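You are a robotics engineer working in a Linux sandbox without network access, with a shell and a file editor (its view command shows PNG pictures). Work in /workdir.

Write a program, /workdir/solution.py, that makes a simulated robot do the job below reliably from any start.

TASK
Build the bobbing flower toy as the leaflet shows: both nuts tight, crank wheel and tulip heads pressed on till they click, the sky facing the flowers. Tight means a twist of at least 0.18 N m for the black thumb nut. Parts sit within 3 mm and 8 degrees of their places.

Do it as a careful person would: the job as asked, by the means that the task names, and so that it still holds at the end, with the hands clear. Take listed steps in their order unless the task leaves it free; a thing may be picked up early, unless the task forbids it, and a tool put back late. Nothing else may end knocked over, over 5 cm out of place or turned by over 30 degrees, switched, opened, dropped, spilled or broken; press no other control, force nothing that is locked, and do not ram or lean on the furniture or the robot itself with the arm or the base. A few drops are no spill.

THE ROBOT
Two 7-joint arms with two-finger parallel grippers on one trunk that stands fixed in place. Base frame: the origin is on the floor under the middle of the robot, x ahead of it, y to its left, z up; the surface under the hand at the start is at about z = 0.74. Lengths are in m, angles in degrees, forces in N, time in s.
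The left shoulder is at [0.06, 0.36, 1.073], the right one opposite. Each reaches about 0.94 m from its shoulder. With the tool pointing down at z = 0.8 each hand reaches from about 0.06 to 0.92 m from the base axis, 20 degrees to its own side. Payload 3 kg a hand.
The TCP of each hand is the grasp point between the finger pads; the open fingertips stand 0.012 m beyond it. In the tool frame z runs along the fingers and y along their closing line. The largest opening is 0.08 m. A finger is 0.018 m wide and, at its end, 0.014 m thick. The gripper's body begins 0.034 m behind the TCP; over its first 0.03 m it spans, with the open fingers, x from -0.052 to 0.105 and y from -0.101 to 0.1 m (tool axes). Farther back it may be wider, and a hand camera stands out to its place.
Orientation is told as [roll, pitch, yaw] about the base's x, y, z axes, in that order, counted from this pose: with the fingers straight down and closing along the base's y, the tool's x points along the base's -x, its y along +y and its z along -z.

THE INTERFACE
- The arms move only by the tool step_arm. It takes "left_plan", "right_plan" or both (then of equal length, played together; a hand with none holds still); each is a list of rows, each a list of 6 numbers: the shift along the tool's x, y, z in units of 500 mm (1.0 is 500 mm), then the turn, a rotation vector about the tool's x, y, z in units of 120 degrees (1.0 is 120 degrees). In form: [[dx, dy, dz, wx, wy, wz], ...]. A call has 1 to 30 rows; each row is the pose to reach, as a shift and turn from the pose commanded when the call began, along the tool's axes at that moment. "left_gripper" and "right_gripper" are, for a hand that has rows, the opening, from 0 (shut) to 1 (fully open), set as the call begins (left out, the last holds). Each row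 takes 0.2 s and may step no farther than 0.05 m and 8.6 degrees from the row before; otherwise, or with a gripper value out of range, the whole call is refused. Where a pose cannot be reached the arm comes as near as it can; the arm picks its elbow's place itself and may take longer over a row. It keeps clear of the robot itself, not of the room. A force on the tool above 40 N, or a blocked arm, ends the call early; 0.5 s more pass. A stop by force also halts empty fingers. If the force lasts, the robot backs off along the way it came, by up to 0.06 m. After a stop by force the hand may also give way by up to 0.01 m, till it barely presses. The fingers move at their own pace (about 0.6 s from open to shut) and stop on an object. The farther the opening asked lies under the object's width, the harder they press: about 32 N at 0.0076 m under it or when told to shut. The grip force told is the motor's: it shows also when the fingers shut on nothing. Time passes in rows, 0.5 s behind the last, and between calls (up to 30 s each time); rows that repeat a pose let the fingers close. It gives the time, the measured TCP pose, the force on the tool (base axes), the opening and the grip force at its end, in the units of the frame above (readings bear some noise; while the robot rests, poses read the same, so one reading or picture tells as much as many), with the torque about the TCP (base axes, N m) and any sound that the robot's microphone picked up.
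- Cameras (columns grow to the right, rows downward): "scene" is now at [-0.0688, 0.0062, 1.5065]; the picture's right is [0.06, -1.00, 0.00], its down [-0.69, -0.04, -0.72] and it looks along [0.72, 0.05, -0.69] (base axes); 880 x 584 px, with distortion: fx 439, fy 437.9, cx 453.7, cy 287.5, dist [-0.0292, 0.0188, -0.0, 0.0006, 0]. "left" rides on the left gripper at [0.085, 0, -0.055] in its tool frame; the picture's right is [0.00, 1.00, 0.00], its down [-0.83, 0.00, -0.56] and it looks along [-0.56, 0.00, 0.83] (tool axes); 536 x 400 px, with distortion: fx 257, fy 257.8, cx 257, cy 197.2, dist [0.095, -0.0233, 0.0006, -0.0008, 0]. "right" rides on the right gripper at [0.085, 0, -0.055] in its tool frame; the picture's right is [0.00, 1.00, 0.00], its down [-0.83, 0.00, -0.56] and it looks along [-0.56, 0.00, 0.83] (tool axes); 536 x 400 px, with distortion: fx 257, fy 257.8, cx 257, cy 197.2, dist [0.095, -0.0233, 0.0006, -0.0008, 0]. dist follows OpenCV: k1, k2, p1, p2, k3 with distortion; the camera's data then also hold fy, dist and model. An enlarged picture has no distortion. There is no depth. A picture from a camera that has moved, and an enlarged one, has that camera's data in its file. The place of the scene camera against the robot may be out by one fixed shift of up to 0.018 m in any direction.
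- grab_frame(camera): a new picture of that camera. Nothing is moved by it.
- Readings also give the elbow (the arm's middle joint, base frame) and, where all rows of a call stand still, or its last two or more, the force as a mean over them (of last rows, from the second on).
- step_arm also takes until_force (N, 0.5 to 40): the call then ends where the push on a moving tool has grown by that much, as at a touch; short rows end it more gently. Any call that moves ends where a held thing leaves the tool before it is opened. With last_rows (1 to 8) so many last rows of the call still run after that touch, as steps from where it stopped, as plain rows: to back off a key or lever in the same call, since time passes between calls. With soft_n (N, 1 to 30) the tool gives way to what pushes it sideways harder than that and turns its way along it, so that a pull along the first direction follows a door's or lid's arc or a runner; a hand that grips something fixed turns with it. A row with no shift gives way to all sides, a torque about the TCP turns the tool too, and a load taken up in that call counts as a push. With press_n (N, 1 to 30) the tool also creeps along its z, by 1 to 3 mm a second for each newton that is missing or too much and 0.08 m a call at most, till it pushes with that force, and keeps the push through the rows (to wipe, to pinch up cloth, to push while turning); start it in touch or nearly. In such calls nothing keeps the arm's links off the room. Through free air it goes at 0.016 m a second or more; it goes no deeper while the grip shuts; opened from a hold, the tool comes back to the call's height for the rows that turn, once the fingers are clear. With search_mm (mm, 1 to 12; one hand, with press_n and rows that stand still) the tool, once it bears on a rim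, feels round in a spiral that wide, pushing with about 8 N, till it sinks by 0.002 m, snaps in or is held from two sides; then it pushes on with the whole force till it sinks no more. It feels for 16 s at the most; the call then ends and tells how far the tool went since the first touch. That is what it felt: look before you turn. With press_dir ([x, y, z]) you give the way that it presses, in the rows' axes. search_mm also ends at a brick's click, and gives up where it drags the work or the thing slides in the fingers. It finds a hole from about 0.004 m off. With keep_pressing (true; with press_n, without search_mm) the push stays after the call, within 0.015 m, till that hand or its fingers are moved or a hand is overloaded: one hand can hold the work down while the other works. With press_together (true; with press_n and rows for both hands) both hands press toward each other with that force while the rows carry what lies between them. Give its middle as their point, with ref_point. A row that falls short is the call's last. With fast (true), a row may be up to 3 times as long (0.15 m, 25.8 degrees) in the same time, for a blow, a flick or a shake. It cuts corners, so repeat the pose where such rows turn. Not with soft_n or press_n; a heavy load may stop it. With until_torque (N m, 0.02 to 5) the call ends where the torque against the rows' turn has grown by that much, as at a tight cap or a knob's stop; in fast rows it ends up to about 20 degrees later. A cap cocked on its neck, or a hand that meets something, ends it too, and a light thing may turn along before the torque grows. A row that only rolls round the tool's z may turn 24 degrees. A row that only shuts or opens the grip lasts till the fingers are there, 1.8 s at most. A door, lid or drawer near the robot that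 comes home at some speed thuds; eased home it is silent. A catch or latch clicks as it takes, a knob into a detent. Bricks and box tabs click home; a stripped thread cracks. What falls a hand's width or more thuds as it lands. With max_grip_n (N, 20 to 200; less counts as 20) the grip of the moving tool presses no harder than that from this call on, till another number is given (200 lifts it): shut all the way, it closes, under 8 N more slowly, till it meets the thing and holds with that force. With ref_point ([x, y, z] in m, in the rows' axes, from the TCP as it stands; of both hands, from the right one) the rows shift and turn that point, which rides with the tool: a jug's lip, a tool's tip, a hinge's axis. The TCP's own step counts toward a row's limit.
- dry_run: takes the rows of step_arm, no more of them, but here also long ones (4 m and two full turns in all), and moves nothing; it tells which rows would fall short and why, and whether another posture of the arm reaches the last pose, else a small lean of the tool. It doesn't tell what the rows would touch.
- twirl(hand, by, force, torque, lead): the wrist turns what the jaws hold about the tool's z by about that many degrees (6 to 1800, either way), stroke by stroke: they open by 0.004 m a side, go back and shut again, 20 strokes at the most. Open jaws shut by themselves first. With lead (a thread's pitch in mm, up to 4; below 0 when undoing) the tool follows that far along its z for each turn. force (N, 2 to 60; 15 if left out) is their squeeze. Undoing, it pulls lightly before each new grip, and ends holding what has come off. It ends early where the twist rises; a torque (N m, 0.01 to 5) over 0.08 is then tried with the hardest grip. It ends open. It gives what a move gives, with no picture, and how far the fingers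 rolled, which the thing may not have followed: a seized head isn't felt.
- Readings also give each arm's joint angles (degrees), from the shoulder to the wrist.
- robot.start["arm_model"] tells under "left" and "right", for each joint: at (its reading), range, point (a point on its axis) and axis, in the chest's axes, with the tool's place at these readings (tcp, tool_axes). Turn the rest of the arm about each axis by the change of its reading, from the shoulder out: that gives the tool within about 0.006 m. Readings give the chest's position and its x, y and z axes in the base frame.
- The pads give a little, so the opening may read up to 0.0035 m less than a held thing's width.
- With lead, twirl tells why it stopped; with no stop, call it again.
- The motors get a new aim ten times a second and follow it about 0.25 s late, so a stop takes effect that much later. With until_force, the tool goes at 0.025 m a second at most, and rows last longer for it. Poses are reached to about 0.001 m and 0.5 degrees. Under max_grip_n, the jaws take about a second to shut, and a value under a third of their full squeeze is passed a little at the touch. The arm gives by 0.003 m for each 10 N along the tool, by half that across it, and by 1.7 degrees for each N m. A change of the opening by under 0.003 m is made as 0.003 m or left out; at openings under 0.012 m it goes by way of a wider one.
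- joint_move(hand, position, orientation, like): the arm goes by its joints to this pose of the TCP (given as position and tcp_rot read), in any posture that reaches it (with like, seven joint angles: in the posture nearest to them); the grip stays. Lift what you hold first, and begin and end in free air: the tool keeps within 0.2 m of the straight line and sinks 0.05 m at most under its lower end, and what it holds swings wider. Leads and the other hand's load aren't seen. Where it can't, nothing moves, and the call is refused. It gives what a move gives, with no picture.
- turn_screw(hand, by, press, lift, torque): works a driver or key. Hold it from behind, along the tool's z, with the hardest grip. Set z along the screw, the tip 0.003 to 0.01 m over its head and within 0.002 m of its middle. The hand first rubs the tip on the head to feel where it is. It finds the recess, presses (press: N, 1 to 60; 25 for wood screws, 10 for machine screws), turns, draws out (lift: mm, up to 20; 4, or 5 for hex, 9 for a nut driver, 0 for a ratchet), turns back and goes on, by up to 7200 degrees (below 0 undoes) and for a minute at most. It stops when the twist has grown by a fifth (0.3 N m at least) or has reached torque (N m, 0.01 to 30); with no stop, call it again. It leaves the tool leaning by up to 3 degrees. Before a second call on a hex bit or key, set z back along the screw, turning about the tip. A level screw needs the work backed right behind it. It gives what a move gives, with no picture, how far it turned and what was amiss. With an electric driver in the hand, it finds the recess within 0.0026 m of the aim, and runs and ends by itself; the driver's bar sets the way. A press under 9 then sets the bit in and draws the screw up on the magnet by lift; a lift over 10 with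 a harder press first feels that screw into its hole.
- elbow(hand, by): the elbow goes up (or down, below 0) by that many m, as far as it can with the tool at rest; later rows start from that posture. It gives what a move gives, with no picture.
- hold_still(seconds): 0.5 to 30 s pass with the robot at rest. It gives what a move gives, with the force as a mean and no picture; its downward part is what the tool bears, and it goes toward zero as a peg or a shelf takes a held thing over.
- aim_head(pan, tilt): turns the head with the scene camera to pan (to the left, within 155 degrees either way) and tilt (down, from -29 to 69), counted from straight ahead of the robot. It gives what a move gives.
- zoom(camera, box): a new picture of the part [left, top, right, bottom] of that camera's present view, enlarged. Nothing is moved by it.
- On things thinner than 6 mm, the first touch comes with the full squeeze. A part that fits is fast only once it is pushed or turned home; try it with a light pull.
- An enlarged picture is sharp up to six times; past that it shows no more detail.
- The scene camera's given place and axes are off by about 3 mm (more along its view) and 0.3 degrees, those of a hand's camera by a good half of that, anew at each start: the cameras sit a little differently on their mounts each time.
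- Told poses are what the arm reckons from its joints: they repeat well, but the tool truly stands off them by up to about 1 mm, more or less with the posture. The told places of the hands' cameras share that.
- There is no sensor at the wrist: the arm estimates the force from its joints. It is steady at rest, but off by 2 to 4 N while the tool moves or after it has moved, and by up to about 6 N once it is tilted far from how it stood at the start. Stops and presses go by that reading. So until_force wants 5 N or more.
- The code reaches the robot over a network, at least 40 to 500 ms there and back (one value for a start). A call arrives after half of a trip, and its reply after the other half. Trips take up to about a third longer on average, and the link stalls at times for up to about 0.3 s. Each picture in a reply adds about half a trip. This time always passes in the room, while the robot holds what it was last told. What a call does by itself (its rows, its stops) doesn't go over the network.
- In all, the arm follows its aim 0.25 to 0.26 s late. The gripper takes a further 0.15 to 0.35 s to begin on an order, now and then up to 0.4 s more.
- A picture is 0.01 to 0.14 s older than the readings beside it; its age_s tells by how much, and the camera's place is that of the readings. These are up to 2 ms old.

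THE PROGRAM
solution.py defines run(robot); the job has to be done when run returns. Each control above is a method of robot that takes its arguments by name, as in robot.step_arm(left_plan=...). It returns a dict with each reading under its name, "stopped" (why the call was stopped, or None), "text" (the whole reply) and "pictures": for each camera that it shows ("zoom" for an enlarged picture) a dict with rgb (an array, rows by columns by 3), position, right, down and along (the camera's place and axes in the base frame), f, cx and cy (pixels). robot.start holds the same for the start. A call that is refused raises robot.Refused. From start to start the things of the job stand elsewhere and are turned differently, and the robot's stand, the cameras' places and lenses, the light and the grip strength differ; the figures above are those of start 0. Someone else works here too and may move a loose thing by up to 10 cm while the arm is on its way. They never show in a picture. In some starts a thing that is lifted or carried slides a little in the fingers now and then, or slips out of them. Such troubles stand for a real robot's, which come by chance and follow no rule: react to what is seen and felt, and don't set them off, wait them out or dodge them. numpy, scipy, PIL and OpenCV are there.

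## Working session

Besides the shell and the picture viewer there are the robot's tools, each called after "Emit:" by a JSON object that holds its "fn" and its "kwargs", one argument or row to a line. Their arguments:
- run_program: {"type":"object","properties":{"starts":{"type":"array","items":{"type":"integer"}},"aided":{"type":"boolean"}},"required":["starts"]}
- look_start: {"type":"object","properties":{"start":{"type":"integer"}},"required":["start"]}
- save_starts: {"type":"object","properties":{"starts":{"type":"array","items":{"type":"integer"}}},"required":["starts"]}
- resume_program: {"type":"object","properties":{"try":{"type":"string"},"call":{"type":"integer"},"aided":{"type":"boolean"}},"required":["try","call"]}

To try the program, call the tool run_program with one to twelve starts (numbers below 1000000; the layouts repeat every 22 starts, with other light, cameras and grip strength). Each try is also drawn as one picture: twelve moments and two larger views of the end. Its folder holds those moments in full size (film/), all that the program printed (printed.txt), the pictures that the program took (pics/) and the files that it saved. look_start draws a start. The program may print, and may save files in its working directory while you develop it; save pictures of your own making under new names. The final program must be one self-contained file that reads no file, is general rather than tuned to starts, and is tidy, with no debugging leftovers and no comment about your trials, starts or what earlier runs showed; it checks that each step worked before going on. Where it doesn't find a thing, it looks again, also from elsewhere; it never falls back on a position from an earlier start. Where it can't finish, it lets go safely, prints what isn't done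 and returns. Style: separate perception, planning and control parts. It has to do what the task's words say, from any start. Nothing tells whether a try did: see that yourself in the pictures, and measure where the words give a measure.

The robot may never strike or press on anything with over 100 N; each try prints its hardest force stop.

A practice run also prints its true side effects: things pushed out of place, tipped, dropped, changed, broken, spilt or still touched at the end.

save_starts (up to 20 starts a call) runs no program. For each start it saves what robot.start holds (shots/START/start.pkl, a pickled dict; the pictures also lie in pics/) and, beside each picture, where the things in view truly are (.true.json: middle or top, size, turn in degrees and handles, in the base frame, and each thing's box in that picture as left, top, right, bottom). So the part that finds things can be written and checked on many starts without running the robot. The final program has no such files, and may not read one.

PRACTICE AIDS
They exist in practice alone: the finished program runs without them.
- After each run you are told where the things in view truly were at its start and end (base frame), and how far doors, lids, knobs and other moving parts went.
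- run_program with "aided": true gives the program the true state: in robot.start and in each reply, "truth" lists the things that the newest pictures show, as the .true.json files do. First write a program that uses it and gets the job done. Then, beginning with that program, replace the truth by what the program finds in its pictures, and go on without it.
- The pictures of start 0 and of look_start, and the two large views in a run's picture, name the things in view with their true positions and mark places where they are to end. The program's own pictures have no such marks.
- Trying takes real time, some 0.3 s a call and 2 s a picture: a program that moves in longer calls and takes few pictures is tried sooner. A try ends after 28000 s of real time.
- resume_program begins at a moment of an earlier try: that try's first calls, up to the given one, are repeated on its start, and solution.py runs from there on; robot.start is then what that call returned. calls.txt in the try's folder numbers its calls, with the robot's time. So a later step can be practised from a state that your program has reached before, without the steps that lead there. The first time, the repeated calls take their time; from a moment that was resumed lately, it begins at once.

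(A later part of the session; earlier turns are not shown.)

```bash
cd /workdir && sed -n 1,360p src/50_planning.py
```

```text
# ======================================================================================================
# Planning
# ======================================================================================================

DOWN = np.diag([-1.0, 1.0, -1.0, 1.0])
HANDS = ("left", "right")
SHOULDERS = {"left": np.array([0.06, 0.36, 1.073]), "right": np.array([0.06, -0.36, 1.073])}
MIDDLE_ROLL = {"left": -45.0, "right": 45.0}
WRIST_BACK, WRIST_OFFSET, LONGEST_STRETCH, WIDEST_ROLL = 0.207, 0.088, 0.708, 150.0
EYE = np.array([0.085, 0.0, -0.055])
EYE_AXES = np.array([[0.0, 1.0, 0.0], [-0.8261, 0.0, -0.5635], [-0.5635, 0.0, 0.8261]])
WIDE_OPEN = 0.08
LEAST_GAP, STANDOFF = 0.0015, 0.035


def tool_pose(position, yaw=0.0, lean=0.0):
    """The tool turned by yaw from straight down, with its fingers leaning out toward that heading."""
    return shift(position) @ turn(Z, yaw) @ turn(Y, -lean) @ DOWN


def toward_shoulder(side, tools):
    """The way from the last joint's head to the shoulder, in the tools' axes."""
    way = SHOULDERS[side] - tools[..., :3, 3] + WRIST_BACK * tools[..., :3, 2]
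    return np.einsum("...i,...ij->...j", way, tools[..., :3, :3])


def posture(side, tools):
    """How far the arm is stretched (m), its last joint is rolled from mid-range and its wrist is bent (degrees)."""
    x, y, z = np.moveaxis(toward_shoulder(side, tools), -1, 0)
    return (np.hypot(np.hypot(x, y) - WRIST_OFFSET, z), wrap(np.degrees(np.arctan2(y, x)) - MIDDLE_ROLL[side]),
            np.degrees(np.arctan2(np.hypot(x, y), -z)))


def strain(side, tools, widest_roll=WIDEST_ROLL):
    """What it costs the arm to stand at these tool poses; infinite where it can't."""
    stretch, roll, bend = posture(side, tools)
    lean = np.degrees(np.arccos(np.clip(-tools[..., 2, 2], -1, 1)))
    cost = (lean / 40) ** 2 + (np.maximum(stretch - 0.67, 0) / 0.03) ** 2 + (np.maximum(abs(roll) - 100, 0) / 40) ** 2
    able = (0.3 < stretch) & (stretch < LONGEST_STRETCH) & (abs(roll) < widest_roll) & (bend > 22) & (bend < 135)
    return np.where(able & (lean < 80), cost, np.inf)


def within_reach(side, T):
    """The pose drawn toward the shoulder as far as the arm's length asks."""
    for _ in range(3):
        excess = max(posture(side, T)[0] - LONGEST_STRETCH + 0.001, 0)
        T = shift(unit((SHOULDERS[side] - at(T)) * (1, 1, 0)) * excess) @ T
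    return T


def arm_rods(side, T):
    """The wrist and the forearm as rods: (one end, other end, radius)."""
    offset = T[:3, :3] @ unit(toward_shoulder(side, T) * (1, 1, 0))
    wrist = at(T) - WRIST_BACK * T[:3, 2] + WRIST_OFFSET * offset
    axle = 0.05 * np.cross(T[:3, 2], offset)
    return [(wrist - axle, wrist + axle, 0.056), (wrist, wrist + 0.3 * unit(SHOULDERS[side] + 0.15 * Z - wrist), 0.058)]


def finger_boxes(opening):
    one = FINGER_BOXES + (0, opening / 2, 0)
    return np.vstack([one, np.sort(one * (1, -1, 1), axis=1)])


def lowest(boxes, poses):
    """The height over the table of the boxes' lowest corner, at each pose."""
    up = poses[..., 2, :3]
    return (up @ boxes.mean(axis=1).T - abs(up) @ (boxes[:, 1] - boxes[:, 0]).T / 2).min(axis=-1) + poses[..., 2, 3] - TABLE


def arm_cloud(side, T, berth=0.02):
    """Points on a skin that lies at some distance around an arm."""
    parts = [apply(T, grid(*[steps(a - berth, b + berth, 0.016) for a, b in box.T]))
             for box in np.vstack([HAND_BOXES, finger_boxes(WIDE_OPEN)[[0, 5]]])]
    ball = unit(grid(*[(-1, -0.4, 0.4, 1)] * 3))
    parts += [a + s * (b - a) + (radius + berth) * ball for a, b, radius in arm_rods(side, T) for s in steps(0, 1, 0.1)]
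    return np.vstack(parts)


def inscribed_balls(boxes):
    for low, high in boxes:
        radius = (high - low).min() / 2
        yield from ((centre, radius) for centre in grid(*[steps(a + radius, b - radius, 1.5 * radius) for a, b in zip(low, high)]))


class Space:
    """What an arm has to keep clear of, as points, and the tool poses that it had better shun."""

    FAR = 0.03
    MAP_CORNER, MAP_SIZE, MAP_STEP = np.array([0.4, -0.7]), np.array([200, 350]), 0.004
    BALLS = [(*ball, side) for side in SIDES for ball in inscribed_balls(np.sort(FINGER_BOXES * (1, side, 1), axis=1))]
    BALLS += [(*ball, 0) for ball in inscribed_balls(HAND_BOXES)]

    def __init__(self, clouds, shunned=()):
        points = np.vstack(clouds)
        self.points = points[np.argsort(points[:, 2])].astype(np.float32)
        self.heights, self.shunned = self.points[:, 2].copy(), shunned

    def tree(self):
        return cKDTree(self.points, balanced_tree=False)

    def floor_map(self):
        free = np.ones(self.MAP_SIZE, np.uint8)
        free[self.cells(self.points[self.heights < TABLE + 0.2])] = 0
        return cv2.distanceTransform(free, cv2.DIST_L2, 5) * self.MAP_STEP

    def cells(self, points):
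        cells = np.clip((points[..., :2] - self.MAP_CORNER) / self.MAP_STEP + 0.5, 0, self.MAP_SIZE - 1).astype(int)
        return cells[..., 0], cells[..., 1]

    def room(self, points):
        """How far it is from each of the points to the nearest thing, seen from above."""
        return self.floor_map[self.cells(points)]

    def aversion(self, tools):
        cost = 0
        for T in self.shunned:
            likeness = np.einsum("...ij,ij->...", tools[..., :3, :3], T[:3, :3])
            cost = cost + 1.5 * np.exp(5 * (likeness - 3) - ((tools[..., :3, 3] - at(T)) ** 2).sum(axis=-1) / 0.1 ** 2)
        return cost

    def admits(self, tools, openings):
        """A quick and rough test of many tool poses, which only those fail that are surely blocked."""
        free = np.ones(len(tools), bool)
        for centre, radius, side in self.BALLS:
            T = tools[free]
            points = T[:, :3, 3] + T[:, :3, :3] @ centre + T[:, :3, 1] * side * openings[free, None] / 2
            free[free] = np.isinf(self.tree.query(points, distance_upper_bound=radius + LEAST_GAP)[0])
        return free

    def above(self, z):
        return self.points[np.searchsorted(self.heights, np.float32(z - self.FAR)):]

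    def gap(self, boxes, T):
        """The distance between the points and the boxes at that pose, up to FAR."""
        to_local, boxes = inverse(T).astype(np.float32), boxes.astype(np.float32)
        local = to_local[:3, :3] @ self.above(TABLE + lowest(boxes, T)).T + to_local[:3, 3:]
        for axis in (2, 0, 1):
            low, high = boxes[:, 0, axis].min() - self.FAR, boxes[:, 1, axis].max() + self.FAR
            local = local[:, (local[axis] > low) & (local[axis] < high)]
        outside = np.maximum(np.maximum(boxes[:, 0, :, None] - local, local - boxes[:, 1, :, None]), 0)
        return float(np.sqrt((outside ** 2).sum(axis=1).min(initial=self.FAR ** 2)))

    def body_gap(self, side, T):
        """The same for hand, wrist and forearm, with the table counted in."""
        gap = min(self.gap(HAND_BOXES, T), lowest(HAND_BOXES, T))
        for a, b, radius in arm_rods(side, T):
            bottom = min(a[2], b[2]) - radius
            points = self.above(bottom) - a
            beside = points - np.outer(np.clip(points @ (b - a) / ((b - a) @ (b - a)), 0, 1), b - a)
            gap = min(gap, np.sqrt((beside ** 2).sum(axis=1).min(initial=1)) - radius, bottom - TABLE)
        return gap

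    def hand_gap(self, side, T, opening, load=None):
        held = self.gap(load.shape.boxes, T @ load.local) if load else self.FAR
        return min(self.body_gap(side, T), self.gap(finger_boxes(opening), T), held)


def tightness(gap):
    return np.inf if gap < LEAST_GAP else (max(0.008 - gap, 0) / 0.004) ** 2


# ---- Paths

def swing_and_yaw(T):
    swing = turn_onto(-Z, T[:3, 2])
    return turn_vector(swing), heading((inverse(swing) @ T @ DOWN)[:3, 0])


def righted(T, share):
    """The tool with that share of its lean taken back."""
    swing = swing_and_yaw(T)[0]
    return turn_about(at(T), turn(swing, -share * norm(swing))) @ T


def glide(side, start, goal, step, step_turn=7.5):
    """Poses along a straight line to the goal, yawing the way round that the wrist's range allows."""
    (swing0, yaw0), (swing1, yaw1) = swing_and_yaw(start), swing_and_yaw(goal)
    swept = wrap(heading(at(goal) - SHOULDERS[side]) - heading(at(start) - SHOULDERS[side]))
    about = posture(side, goal)[1] - posture(side, start)[1] + swept
    yawed = about + wrap(yaw1 - yaw0 - about)
    count = int(np.ceil(max(norm(at(goal) - at(start)) / step, (abs(yawed) + norm(swing1 - swing0)) / step_turn, 1)))
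    poses = []
    for s in np.arange(1, count + 1) / count:
        swing = swing0 + s * (swing1 - swing0)
        poses.append(shift(at(start) + s * (at(goal) - at(start))) @ turn(swing, norm(swing))
                     @ turn(Z, yaw0 + s * yawed) @ DOWN)
    return poses


def way_out(side, start, space, opening, load):
    """Where a hand at close quarters best backs off to, in a straight line."""
    def room(way):
        gaps = [space.hand_gap(side, shift(way * length) @ start, opening, load) for length in steps(0.01, 0.05, 0.01)]
        return np.mean(gaps) + min(gaps) - 0.002 * way @ start[:3, 2]

    ways = [way for way in unit(grid((-1, 0, 1), (-1, 0, 1), (0.2, 1, 3))) if np.isfinite(strain(side, shift(way * 0.05) @ start))]
    return shift(0.05 * max(ways, key=room, default=-start[:3, 2])) @ start


class Router:
    """Finds a clear way for a hand, in three stretches: up, across and down."""

    WIDE = 0.02

    def __init__(self, side, start, goal, space, opening, load=None):
        self.side, self.start, self.goal, self.space, self.opening, self.load = side, start, goal, space, opening, load
        self.needed = [min(0.7 * self.gap(T), 0.008) for T in (start, goal)]

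    def gap(self, T):
        return self.space.hand_gap(self.side, T, self.opening, self.load)

    def stretch(self, a, b):
        return [within_reach(self.side, T) for T in glide(self.side, a, b, 0.03)]

    def narrowest(self, poses, needed):
        least = Space.FAR if np.isfinite(strain(self.side, np.array(poses), WIDEST_ROLL + 10)).all() else -1
        for T in poses:
            if least < needed:
                break
            least = min(least, self.gap(T))
        return least

    def completed(self, across):
        """The whole way with this stretch across, if the ways up and down are clear."""
        ends = self.stretch(self.start, across[0]), self.stretch(across[-1], self.goal)
        clear = all(self.gap(T) >= needed for poses, needed in zip(ends, self.needed) for T in poses)
        return (ends[0], across, ends[1]) if clear else None

    def level(self, options, least_gap):
        """The first wide way that goes across level, or else the widest.

        Options: the share of its lean that the tool gives up, and how far it comes toward the robot at either end."""
        best = None
        for (righting, *backs), rise in itertools.product(options, (0, 0.025, 0.05, 0.08, 0.12, 0.16, 0.21, 0.27)):
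            top = max(self.start[2, 3], self.goal[2, 3]) + rise
            first, last = (within_reach(self.side, shift(-back, 0, top - T[2, 3]) @ righted(T, righting))
                           for T, back in zip((self.start, self.goal), backs))
            across = self.stretch(first, last)
            width = self.narrowest(across, least_gap) if top <= 1.25 else -1
            way = width > least_gap and self.completed([first] + across)
            if way:
                best, least_gap = way, width
                if width > self.WIDE:
                    break
        return best

    def clearance(self, T):
        return np.minimum(lowest(self.load.shape.boxes, T @ self.load.local), lowest(finger_boxes(self.opening), T))

    def sagging(self, way):
        """The way let down toward its ends as far as there is room."""
        across, depths = way[1], np.zeros(len(way[1]))
        for k, T in enumerate(across):
            while depths[k] < self.clearance(T) - 0.065 and self.narrowest([shift(0, 0, -depths[k] - 0.025) @ T], 0) > 0.025:
                depths[k] += 0.025
        for k, end in ((0, self.start), (-1, self.goal)):
            depths[k] = min(depths[k], across[k][2, 3] - end[2, 3])
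        rows, depths = np.arange(len(across)), np.maximum(np.minimum.accumulate(depths), np.minimum.accumulate(depths[::-1])[::-1])
        depths = (depths + 0.033 * abs(rows - rows[:, None])).min(axis=1)
        return self.completed([shift(0, 0, -depth) @ T for depth, T in zip(depths, across)]) or way

    def exposure(self, way):
        """Height times distance: what makes a way a bad one to carry things by."""
        poses = np.array([T for stretch in way for T in stretch])
        return np.linalg.norm(np.diff(poses[:, :3, 3], axis=0), axis=1) @ (self.clearance(poses[1:]) + 0.04)

    def way(self):
        """The way, or None. A load is carried low, and past what is in the way rather than over it."""
        way = self.level([(righting, back, back) for righting in (0, 0.5) for back in (0, 0.06, 0.15)], 0.004)
        if not (way and self.load):
            return way
        ahead = np.array([apply(T @ self.load.local, self.load.shape.middle)[0] for T in (self.start, self.goal)])
        lanes = [self.level([(0, *np.maximum(ahead - lane, 0))], self.WIDE) for lane in (0.66, 0.61) if ahead.max() > lane]
        return min((self.sagging(way) for way in [way, *lanes] if way), key=self.exposure)


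def route(*arguments):
    return Router(*arguments).way()


# ---- Grips

class Station:
    """A pose of a part, and the straight way and its length by which the part leaves or comes to it.

    Square: the fingers have to point along that way. Short: how far the part has yet to drop from there.
    Spares: by how much the open fingers may stand wider than the part."""

    def __init__(self, pose, way=Z, length=0.015, cost=0.0, square=False, short=0.0, spares=(0.022, 0.013, 0.007)):
        self.pose, self.way, self.length, self.cost = pose, way, length, cost
        self.square, self.short, self.spares = square, short, spares


def first_station(thing):
    """Where a thing is taken. The sky leans back in its rack, and the closing fingers tip it forward."""
    if thing.kind is SKY and thing.root.kind is RACKS[2][0]:
        righted = thing.parent.pose @ SKY_RIGHTED
        return Station(righted, righted[:3, 2], 0.03, spares=(0.06,))
    raised = apply(thing.pose, thing.shape.cloud)[:, 2].min() > TABLE + 0.004
    return Station(thing.pose, length=0.05 if thing.root.kind is BASE else 0.035 if raised else 0.015)


class Grip:
    """How one hand stands at a part at a station, how wide it opens there and how it backs away when empty."""

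    def __init__(self, side, tool, width, station, space, own):
        self.side, self.tool, self.width, self.station = side, tool, width, station
        self.opening, self.back, self.cost = None, None, np.inf
        carried = [shift(station.way * station.length * part) @ tool for part in (0.33, 0.67, 1)]
        body = min(space.body_gap(side, tool), own.gap(HAND_BOXES, tool))
        if body < LEAST_GAP or np.isinf(strain(side, carried[-1])):
            return
        fingers = {}
        for spare in station.spares:
            opening = min(width + spare, WIDE_OPEN)
            boxes = finger_boxes(opening)
            if lowest(boxes, tool) > 0.001:
                fingers[opening] = min(space.gap(boxes, tool), own.gap(boxes, tool) + 0.001)
        if not fingers or max(fingers.values()) < LEAST_GAP:
            return
        self.opening = max(fingers, key=fingers.get)
        gap = min(body, fingers[self.opening], *(space.hand_gap(side, T, width) for T in carried))
        for way in (-tool[:3, 2], unit(Z - tool[:3, 2]), Z):
            poses = [shift(way * length) @ tool for length in (0.012, 0.025, 0.04, 0.055)]
            if gap >= LEAST_GAP and np.isfinite(strain(side, poses[-1])):
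                cost = tightness(min(gap, *(min(space.hand_gap(side, T, self.opening), own.gap(HAND_BOXES, T),
                                                own.gap(finger_boxes(self.opening), T) + 0.001) for T in poses)))
                if cost < self.cost - 0.2:
                    self.cost, self.back = cost, way * 0.055
                if cost < tightness(gap) + 0.2:
                    break


def grasps(holds, bites=()):
    """Tool poses in a part's frame all round each hold's closing line, with their widths and costs.

    With bites (mm) come further ones, in which the fingertips' corners reach only so far past the hold."""
    nips = [(quarter @ at_mm(0, 0, bite - 12 * np.cos(np.radians(lean)) - 9 * np.sin(np.radians(abs(lean)))) @ turn(Y, lean),
             (13 - bite) / 4) for quarter in spins(Y, 90) for lean in steps(-60, 60, 15) for bite in bites]
    all_round, found = [(T, 0) for T in spins(Y, 15)] + nips, []
    for point, line, width, cost, *only in holds:
        way = only[0] if only else np.cross(unit(np.cross(line, Z if abs(line[2]) < 0.9 else X)), line)
        frame = at_mm(*point)
        frame[:3, :3] = np.column_stack([np.cross(line, way), line, way])
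        found += [(frame @ T @ flip, width * MM, cost + extra)
                  for T, extra in all_round[:1 if only else None] for flip in (STANDING, HALF_TURN)]
    return tuple(np.array(column, float) for column in zip(*found))


NO_GRASPS = (np.zeros((0, 4, 4)), np.zeros(0), np.zeros(0))


@functools.cache
def all_grasps(kind):
    """Every grasp by which a part can be taken at a pinch."""
    poses, widths, costs = grasps(kind.holds + kind.makeshifts, (3.5, 6, 10))
```

```bash
cd /workdir && sed -n 361,720p src/50_planning.py
```

```text
    sound = Space([kind.shape.cloud]).admits(poses, widths + 0.007)
    return poses[sound], widths[sound], costs[sound]


def station_costs(kind, options, station, space, hands=HANDS, screened=True):
    """A first guess of what it costs to be at a station, for each hand, grasp and twin."""
    poses, widths, costs = options
    tools = station.pose @ kind.twins[None] @ poses[:, None]
    strains = np.array([strain(side, tools) + (0 if side in hands else np.inf) for side in HANDS])
    able = (lowest(finger_boxes(0.02), tools) > 0.001) & (lowest(HAND_BOXES, tools) > LEAST_GAP) & np.isfinite(strains).any(axis=0)
    if station.square:
        able &= -tools[..., :3, 2] @ station.way > np.cos(np.radians(5))
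    if screened:
        able[able] = space.admits(tools[able], widths[np.nonzero(able)[0]] + min(station.spares))
    return np.where(able, strains, np.inf) + costs[:, None] / 2 + station.cost + space.aversion(tools)


def plan_carries(kind, options, layers, space, holding=None, hands=HANDS):
    """The cheapest chain of carries through one station of each layer, as pairs of grips; or None.

    The options are the grasps to choose from. A part that is in a hand already comes with holding: (side, tool pose
    in the part's frame, width). Clearances are checked closely only for the chain in the lead."""
    if not all(layers):
        return None
    if holding:
        options = [np.concatenate([column, [own]]) for column, own in zip(options, (*holding[1:], 0))]
    poses, widths, _ = options
    stations = [station for layer in layers for station in layer]
    table = np.array([station_costs(kind, options, station, space, hands, layer in (layers[0], layers[-1])).astype(np.float32)
                      for layer in layers for station in layer])
    grips, own = {}, {}
    if holding:
        table[0], table[1:, 1 - HANDS.index(holding[0]), -1] = np.inf, np.inf
        table[0, HANDS.index(holding[0]), -1, 0] = 0
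        grips[0, HANDS.index(holding[0]), len(poses) - 1, 0] = None
    cheapest = table.min(axis=-1).reshape(len(stations), -1)
    numbers = np.split(np.arange(len(stations)), np.cumsum([len(layer) for layer in layers[:-1]]))
    for _ in range(2500):
        chain = cheapest_chain(cheapest, numbers)
        if chain is None:
            return None
        entries = [(index, *divmod(column, len(poses))) for index, column in chain]
        entries = [(*entry, int(table[entry].argmin())) for entry in entries]
        unchecked = [entry for entry in entries if entry not in grips]
        if not unchecked:
            return [(grips[a], grips[b]) for a, b in zip(entries[::2], entries[1::2])]
        for index, hand, grasp, twin in unchecked:
            station = stations[index]
            if index not in own:
                own[index] = Space([apply(station.pose, kind.shape.cloud)])
            grip = Grip(HANDS[hand], station.pose @ kind.twins[twin] @ poses[grasp], widths[grasp], station, space, own[index])
            grips[index, hand, grasp, twin] = grip
            table[index, hand, grasp, twin] += grip.cost
            cheapest[index, hand * len(poses) + grasp] = table[index, hand, grasp].min()
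            if np.isinf(grip.cost):
                break
    return None


def cheapest_chain(costs, layers):
    """Through one station of each layer, keeping a grasp (column) from each to the next: [(station, column), ...]."""
    total, trail = np.zeros(1), []
    for here, there in zip(layers, layers[1:]):
        taken = total[:, None] + costs[here]
        brought = taken.min(axis=0) + costs[there]
        trail.append((here[taken.argmin(axis=0)], there, brought.argmin(axis=1)))
        total = brought.min(axis=1)
    if not np.isfinite(total).any():
        return None
    station, chain = layers[-1][total.argmin()], []
    for origins, there, columns in reversed(trail):
        column = int(columns[np.flatnonzero(there == station)[0]])
        chain = [(int(origins[column]), column), (int(station), column)] + chain
        station = origins[column]
    return chain


def standoff(grip, load, space):
    """The tool pose at which a load waits before it goes to its station: straight out, or else back toward the arm."""
    near = shift(grip.station.way * grip.station.length) @ grip.tool
    return max((within_reach(grip.side, shift(STANDOFF * unit(way)) @ near) for way in (grip.station.way, grip.back)),
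               key=lambda T: min(space.hand_gap(grip.side, T, grip.width, load), 0.01))


def handiness(points, space):
    """What it costs to take a part that covers these points (the last axis but one), for want of room and reach."""
    middle = points.mean(axis=-2)
    stretch = np.hypot(middle[..., 0] - SHOULDERS["left"][0], abs(middle[..., 1]) - SHOULDERS["left"][1])
    crowding = (np.maximum(0.05 - space.room(points).min(axis=-1), 0) / 0.025) ** 2
    on_table = (points[..., 0].min(axis=-1) > 0.515) & (abs(points[..., 1]).max(axis=-1) < 0.5)
    return np.where(on_table, crowding + (np.maximum(stretch - 0.7, 0) / 0.05) ** 2, np.inf)


def free_places(shape, T, space, cost=0.0):
    """Stations for a part that stands like that, at the two handiest free spots of the table."""
    T = shift(-apply(T, shape.middle) * (1, 1, 0)) @ T
    spots = grid(steps(0.56, 0.76, 0.02), steps(-0.4, 0.4, 0.02))
    points = spots[:, None] + shadow(apply(T, shape.cloud), 0.3, max(shape.radius / 10, 0.004))
    costs = handiness(points, space) + np.hypot(spots[:, 0] - 0.58, spots[:, 1]) * 6
    costs[space.room(points).min(axis=1) < 0.01] = np.inf
    for _ in range(2):
        k = costs.argmin()
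        if np.isfinite(costs[k]):
            yield Station(shift(*spots[k], 0) @ T, cost=cost + costs[k] / 2)
            costs[np.linalg.norm(spots - spots[k], axis=1) < 0.1] = np.inf


def resting_places(kind, rests, space):
    """Stations where a part can be put down to be taken anew."""
    return [station for T, period in rests for yaw in range(0, period, 45)
            for station in free_places(kind.shape, turn(Z, yaw) @ T, space)]


# ---- Fallen parts

DIRECTIONS = cKDTree(unit([v for v in grid(*[range(-12, 13)] * 3) if abs(v).max() == 12]))
TILTS = np.array([turn(X, aside) @ tool_pose((0, 0, 0), 0, lean) for aside in (0, -25, 25) for lean in steps(-67.5, 67.5, 7.5)])


@functools.cache
def toppling(kind):
    """A part's centre of mass and, for each of the directions in it that may point up: how high that centre stands,
    how high it ends when the part topples from there, and how far the part then is from its usual rest (degrees)."""
    centre, ups = kind.shape.cloud.mean(axis=0), DIRECTIONS.data
    heights = ((centre - np.unique(kind.shape.quads.reshape(-1, 3), axis=0)) @ ups.T).max(axis=0)
    near = DIRECTIONS.query(ups, 9)[1]
    end = near[np.arange(len(ups)), heights[near].argmin(axis=1)]
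    for _ in range(7):
        end = end[end]
    usual = (kind.rests[0][0] @ kind.twins)[:, 2, :3]
    return centre, heights, heights[end], np.degrees(np.arccos(np.clip((ups[end] @ usual.T).max(axis=1), -1, 1)))


def lettings_go(kind, poses):
    """For each of these grasps and each tilt of the tool: how low over the table the fingers can let the part go,
    and what that costs, by how far it has to topple and how it will lie."""
    centre, heights, end_heights, astray = toppling(kind)
    ups = np.einsum("gij,tj->gti", poses[:, :3, :3], TILTS[:, 2, :3])
    k = DIRECTIONS.query(ups)[1]
    above_centre = np.einsum("gti,gi->gt", ups, poses[:, :3, 3] - centre)
    hand = -TABLE - np.minimum(lowest(HAND_BOXES, TILTS) - 0.003, lowest(finger_boxes(0.06), TILTS))
    height = np.maximum(heights[k] + above_centre, hand) + 0.002
    return height, (height - above_centre - end_heights[k]) / 0.004 + astray[k] / 15


def lowering_places(load, space):
    """Stations at which a load may be let go, however it lies in the fingers."""
    (height,), (costs,) = lettings_go(load.kind, inverse(load.local)[None])
    return [station for k in np.argsort(costs)[:8] for yaw in spins(Z, 45)
            for station in free_places(load.shape, shift(0, 0, TABLE + height[k]) @ yaw @ TILTS[k] @ load.local, space, costs[k])]


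def rescuing_grip(thing, space):
    """The grip by which a fallen part is best taken to be laid down anew; or None."""
    poses, widths, costs = all_grasps(thing.kind)
    here = [first_station(thing)]
    chain = plan_carries(thing.kind, (poses, widths, costs + 2 * lettings_go(thing.kind, poses)[1].min(axis=1)), [here, here], space)
    return chain and chain[0][0]


def raking(thing, space):
    """How shut fingers can push a part to a handier place: the hand, and the tool's poses before and after; or None."""
    points = apply(thing.pose, thing.shape.cloud)
    own, spots, middle = Space([points]), shadow(points, 0.1, 0.004), points.mean(axis=0)
    pushes = []
    for way in np.array(spins(Z, 15))[:, :3, 0]:
        lengths = steps(0.01, 0.1, 0.01)
        covered = spots + lengths[:, None, None] * way[:2]
        clear = np.minimum.accumulate(space.room(covered).min(axis=1)) >= min(space.room(spots).min(), 0.004)
        costs = np.where(clear & (lengths > 0.025), handiness(covered, space) + lengths * 8, np.inf)
        pushes.append((costs.min() - handiness(spots, space), way, lengths[costs.argmin()]))
    tools = np.array([tool_pose((0, 0, TABLE), yaw, lean) for yaw in range(0, 360, 15) for lean in (0, 15, -15, 30, 45)])
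    tools[:, 2, 3] += 0.002 - lowest(finger_boxes(0), tools)
    tips = tools[:, :3, 2] * 0.008
    for gain, way, length in sorted(pushes, key=lambda push: push[0]):
        line = abs(np.cross(points - middle, way)[:, 2]) < 0.012
        behind = middle + way * (((points[line] - middle) @ way).min() - 0.022)
        firsts = tools.copy()
        firsts[:, :2, 3] = behind[:2] - tips[:, :2]
        lasts = shift(way * (length + 0.01)) @ firsts
        costs = np.array([np.maximum(strain(side, firsts), strain(side, lasts)) for side in HANDS]) + space.aversion(firsts)
        costs[:, ~space.admits(firsts, np.zeros(len(firsts)))] = np.inf
        for hand, k in zip(*np.unravel_index(np.argsort(costs, axis=None), costs.shape)):
            if gain > 0 or np.isinf(costs[hand, k]):
                break
            down = [shift(0, 0, rise) @ firsts[k] for rise in (0, 0.015, 0.035)]
            if (min(own.gap(np.vstack([HAND_BOXES, finger_boxes(0)]), T) for T in down) > LEAST_GAP
                    and all(space.hand_gap(HANDS[hand], T, 0) > 0.003 for T in down + glide(HANDS[hand], firsts[k], lasts[k], 0.015))):
                return HANDS[hand], firsts[k], lasts[k]
    return None


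# ---- Sliding things within reach

def nudged(T, ahead, aside, yaw, coarseness=1):
    """Poses on the table within these ranges of a pose: along x, along y, and turned either way."""
    return np.array([shift(x, y, 0) @ turn_about(at(T), turn(Z, angle)) @ T
                     for x, y, angle in grid(steps(*ahead, 0.005 * coarseness), steps(*aside, 0.01 * coarseness),
                                             steps(-yaw, yaw, 3 * coarseness))])


def room_around(shape, T, spots):
    """How far the nearest of the spots lies outside a thing's footprint; below 0 if one lies within."""
    outside = abs((spots - T[:2, 3]) @ T[:2, :2]) - shape.boxes[0, 1, :2]
    return (np.linalg.norm(np.maximum(outside, 0), axis=1) + np.minimum(outside.max(axis=1), 0)).min()


def shadow(points, height, step):
    return np.unique(np.round(points[points[:, 2] < TABLE + height, :2] / step), axis=0) * step


def effort(side, tools):
    """The strain at these tool poses, going on smoothly where they are out of reach."""
    return np.minimum(strain(side, tools), 12) + (np.maximum(posture(side, tools)[0] - 0.675, 0) / 0.012) ** 2


def roomy_pose(shape, start, poses, costs, space, nudge=0.0, extra=lambda k: 0):
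    """The cheapest of the poses to which a thing can slide, nudging nothing farther than given.

    Room around it counts too, and so does an extra cost that is worked out only for the poses in the lead."""
    taken = shadow(space.points, 0.1, 0.003)

    def room(T):
        return room_around(shape, T, taken) + nudge

    best, least, needed = start, np.inf, min(room(start) - 0.001, 0.006)
    for k in np.argsort(costs):
        if costs[k] >= least:
            break
        cost = costs[k] + (max(0.015 - room(poses[k]), 0) / 0.006) ** 2
        if cost < least and all(room(between(start, poses[k], share)) > needed for share in steps(0.2, 1, 0.2)):
            best, least = min((best, least), (poses[k], cost + extra(k)), key=lambda option: option[1])
    return best


def building_site(base, space):
    """A free pose for the toy at which each hand reaches its stud from straight above, with room for the crank."""
    poses = nudged(shift(0.74, 0.04, TABLE) @ turn(Z, -90), (-0.08, 0.09), (-0.1, 0.1), 15)
    costs = np.linalg.norm(poses[:, :2, 3] - base[:2, 3], axis=1) * 5 + (poses[:, 0, 0] / 0.25) ** 2
    for side, stud in zip(HANDS, STUDS):
        costs += (np.maximum(posture(side, poses @ at_mm(*stud, 135) @ DOWN)[0] - 0.66, 0) / 0.012) ** 2
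    room = space.room((poses @ at_mm(150, 0, 0))[:, :2, 3])
    return roomy_pose(BASE.shape, base, poses, costs + (np.maximum(0.05 - room, 0) / 0.03) ** 2, space)


def giving_way(rack, home, space):
    """A pose for a rack, hardly off its home, that leaves the most room behind it."""
    poses = nudged(home, (-0.04, 0), (-0.01, 0.01), 15)
    costs = np.array([apply(T, rack.shape.corners)[:, 0].max() / 0.004 + abs(T[1, 3] - home[1, 3]) / 0.01 for T in poses])
    return roomy_pose(rack.shape, rack.pose, poses, costs, space)


def away_from(thing, base, space):
    """A free pose for the toy that leaves a hand room round a thing beside it."""
    poses = nudged(base, (-0.08, 0.04), (-0.16, 0.16), 18, 2)
    spots = shadow(apply(thing.pose, thing.shape.cloud), 0.1, 0.006)
    room = np.array([[room_around(BASE.shape, between(base, T, share), spots) for share in (0, 0.2, 1)] for T in poses])
    costs = np.maximum(0.11 - room[:, 2], 0) / 0.008 + np.linalg.norm(poses[:, :3, 3] - at(base), axis=1) * 10
    costs += (np.maximum(poses[:, 0, 3] - 0.75, 0) / 0.02) ** 2 + (poses[:, 0, 0] / 0.3) ** 2
    return roomy_pose(BASE.shape, base, poses, np.where(room[:, 1] < room[:, 0] - 0.001, np.inf, costs), space)


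def presenting(thing, base, toy, space):
    """A free pose for the toy at which a hand gets best at a part that has fallen onto it."""
    tools, widths, costs = all_grasps(thing.kind)
    tools = (thing.pose @ thing.kind.twins[:, None] @ tools).reshape(-1, 4, 4)
    widths, costs = np.tile(widths + 0.007, len(thing.kind.twins)), np.tile(costs, len(thing.kind.twins))
    close_by = Space([apply(base, toy)])
    likely = np.flatnonzero((tools[:, 2, 2] < -0.3) & (lowest(HAND_BOXES, tools) > LEAST_GAP))
    likely = likely[close_by.admits(tools[likely], widths[likely])]
    likely = likely[::1 + len(likely) // 400]
    costs = costs[likely] + [tightness(close_by.gap(np.vstack([HAND_BOXES, finger_boxes(widths[k])]), tools[k])) for k in likely]
    tools, costs = inverse(base) @ tools[likely[np.isfinite(costs)]], costs[np.isfinite(costs)]
    poses = nudged(shift(at(base)) @ turn(Z, -90), (-0.1, 0.02), (-0.12, 0.12), 54, 3)
    efforts = np.min([(effort(side, poses[:, None] @ tools) + costs).min(axis=1, initial=np.inf) for side in HANDS], axis=0)
    moved = np.linalg.norm((poses - base)[:, :3, 3], axis=1) + 0.1 * np.linalg.norm((poses - base)[:, :3, 0], axis=1)
    return roomy_pose(BASE.shape, base, poses, efforts + 10 * moved, space)


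def carrying_efforts(side, kind, starts, slot, toy, sites):
    """The tool poses in the toy's frame that put a part in a slot, and the effort for each start, site and such pose."""
    tools, widths, costs = grasps(kind.holds)
    tools, costs = (kind.twins[:, None] @ tools).reshape(-1, 4, 4), np.tile(costs, len(kind.twins))
    space, raised = Space([toy]), shift(0, 0, 0.003) @ slot
    costs += [tightness(min(space.gap(HAND_BOXES, T), space.gap(finger_boxes(widths[0] + 0.007), T))) if T[2, 2] < -0.3
              else np.inf for T in raised @ tools]
    tools, costs = tools[costs < 8], costs[costs < 8]
    at_start = effort(side, np.reshape(starts, (-1, 1, 1, 4, 4)) @ kind.twins[:, None] @ tools).min(axis=1)
    return raised @ tools, at_start[:, None] + effort(side, (sites @ raised)[:, None] @ tools) + costs


def swung_in(rack, base, toy, space):
    """Where the sky's rack gets when it is pulled by the fence's left end till the left hand reaches the sky."""
    angles = steps(0, 24, 1.5)
    poses = np.array([rack.pose @ turn_about((0.11, 0, 0), turn(Z, angle)) for angle in angles])
    handy_site = shift(base[0, 3], 0.05, TABLE) @ turn(Z, -90)
    costs = carrying_efforts("left", SKY, poses @ SKY_RIGHTED, SKY_SLOT, toy, handy_site[None])[1].min(axis=(1, 2))
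    costs += angles / 10 + 1.5 * (angles > 0)
    costs[[norm(at(T) - at(rack.home)) > 0.045 or norm(turn_vector(inverse(rack.home) @ T)) > 25 for T in poses]] = np.inf
    return roomy_pose(rack.shape, rack.pose, poses, costs, space, 0.022)


def finishing_site(side, kind, start, slot, base, toy, space):
    """A free pose for the toy at which a hand can take a part at its start and reach its slot with the same grasp."""
    poses = nudged(base, (-0.04, 0.03), (-0.14, 0.14), 15)
    costs = 5 * np.linalg.norm(poses[:, :3, 3] - at(base), axis=1) + (poses[:, 0, 0] / 0.25) ** 2
    tools, (efforts,) = carrying_efforts(side, kind, start, slot, toy, poses)
    if kind is FENCE:
        needed = shadow(arm_cloud(side, start @ grasps([picket_hold(1, 27, 45)])[0][0], 0), 0.16, 0.012)
        costs += [(max(-room_around(BASE.shape, T, needed), 0) / 0.012) ** 2 for T in poses]

    def crowding(k):
        return min(efforts[k, g] + min(tightness(space.body_gap(side, poses[k] @ tools[g]) - 0.003), 15)
                   for g in np.argsort(efforts[k])[:5]) - efforts[k].min()

    return roomy_pose(BASE.shape, base, poses, costs + efforts.min(axis=1), space, extra=crowding)


# ---- Points of view

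def visible_outline(eye, scope, shapes, others):
    """For each of the placed shapes, how many of its outline's points within a scope (centre, radius) the eye sees."""
    target, radius = scope
    along = unit(target - eye)
    right = unit(np.cross(along, Z))
    camera = Camera(eye, [right, np.cross(along, right), along], 40 * norm(target - eye) / radius, (40, 40), (80, 80))
    return [len(Outline(camera, *placed, [p for p in shapes if p is not placed] + others, 400).points) for placed in shapes]


def view_worth(eye, scope, first_eye, shapes, others):
    """What a second picture from that eye adds to one from the first."""
    crossing = np.sin(np.radians(angle_between(scope[0] - eye, scope[0] - first_eye)))
    return crossing * np.prod(np.minimum(visible_outline(eye, scope, shapes, others), 80) / 80) ** (1 / len(shapes))


def looking(target, yaw, dip, distance):
    """The tool pose at which a hand's camera looks at the target with that heading and dip."""
    T = tool_pose((0, 0, 0), yaw, 36 - dip)
    return shift(target - distance * apply(turn(Z, yaw) @ turn(Y, dip), X) - apply(T, EYE)) @ T


def lookouts(side, scope, first_eye, shapes, others, space):
    """Clear tool poses from which a hand's camera sees the scope well, the best first, with their worth."""
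    (target, radius), options = scope, []
    for yaw, dip, distance in grid(range(-165, 180, 15), (18, 30, 45), 1.25 * radius + np.array([0.21, 0.28, 0.36])):
        T = looking(target, yaw, dip, distance)
        crossing = np.sin(np.radians(angle_between(target - apply(T, EYE), target - first_eye)))
        options.append((crossing, (1.2 - distance) / (1 + 0.2 * float(strain(side, T)) + space.aversion(T)), T))
    found = []
    for crossing, ease, T in sorted(options, key=lambda option: -option[0] * option[1]):
        if len(found) == 24 or crossing * ease <= max([0] + [worth for worth, _ in found]):
            break
        if space.hand_gap(side, T, WIDE_OPEN) > 0.02:
            found.append((ease * view_worth(apply(T, EYE), scope, first_eye, shapes, others), T))
    return sorted(found, key=lambda option: -option[0])
```

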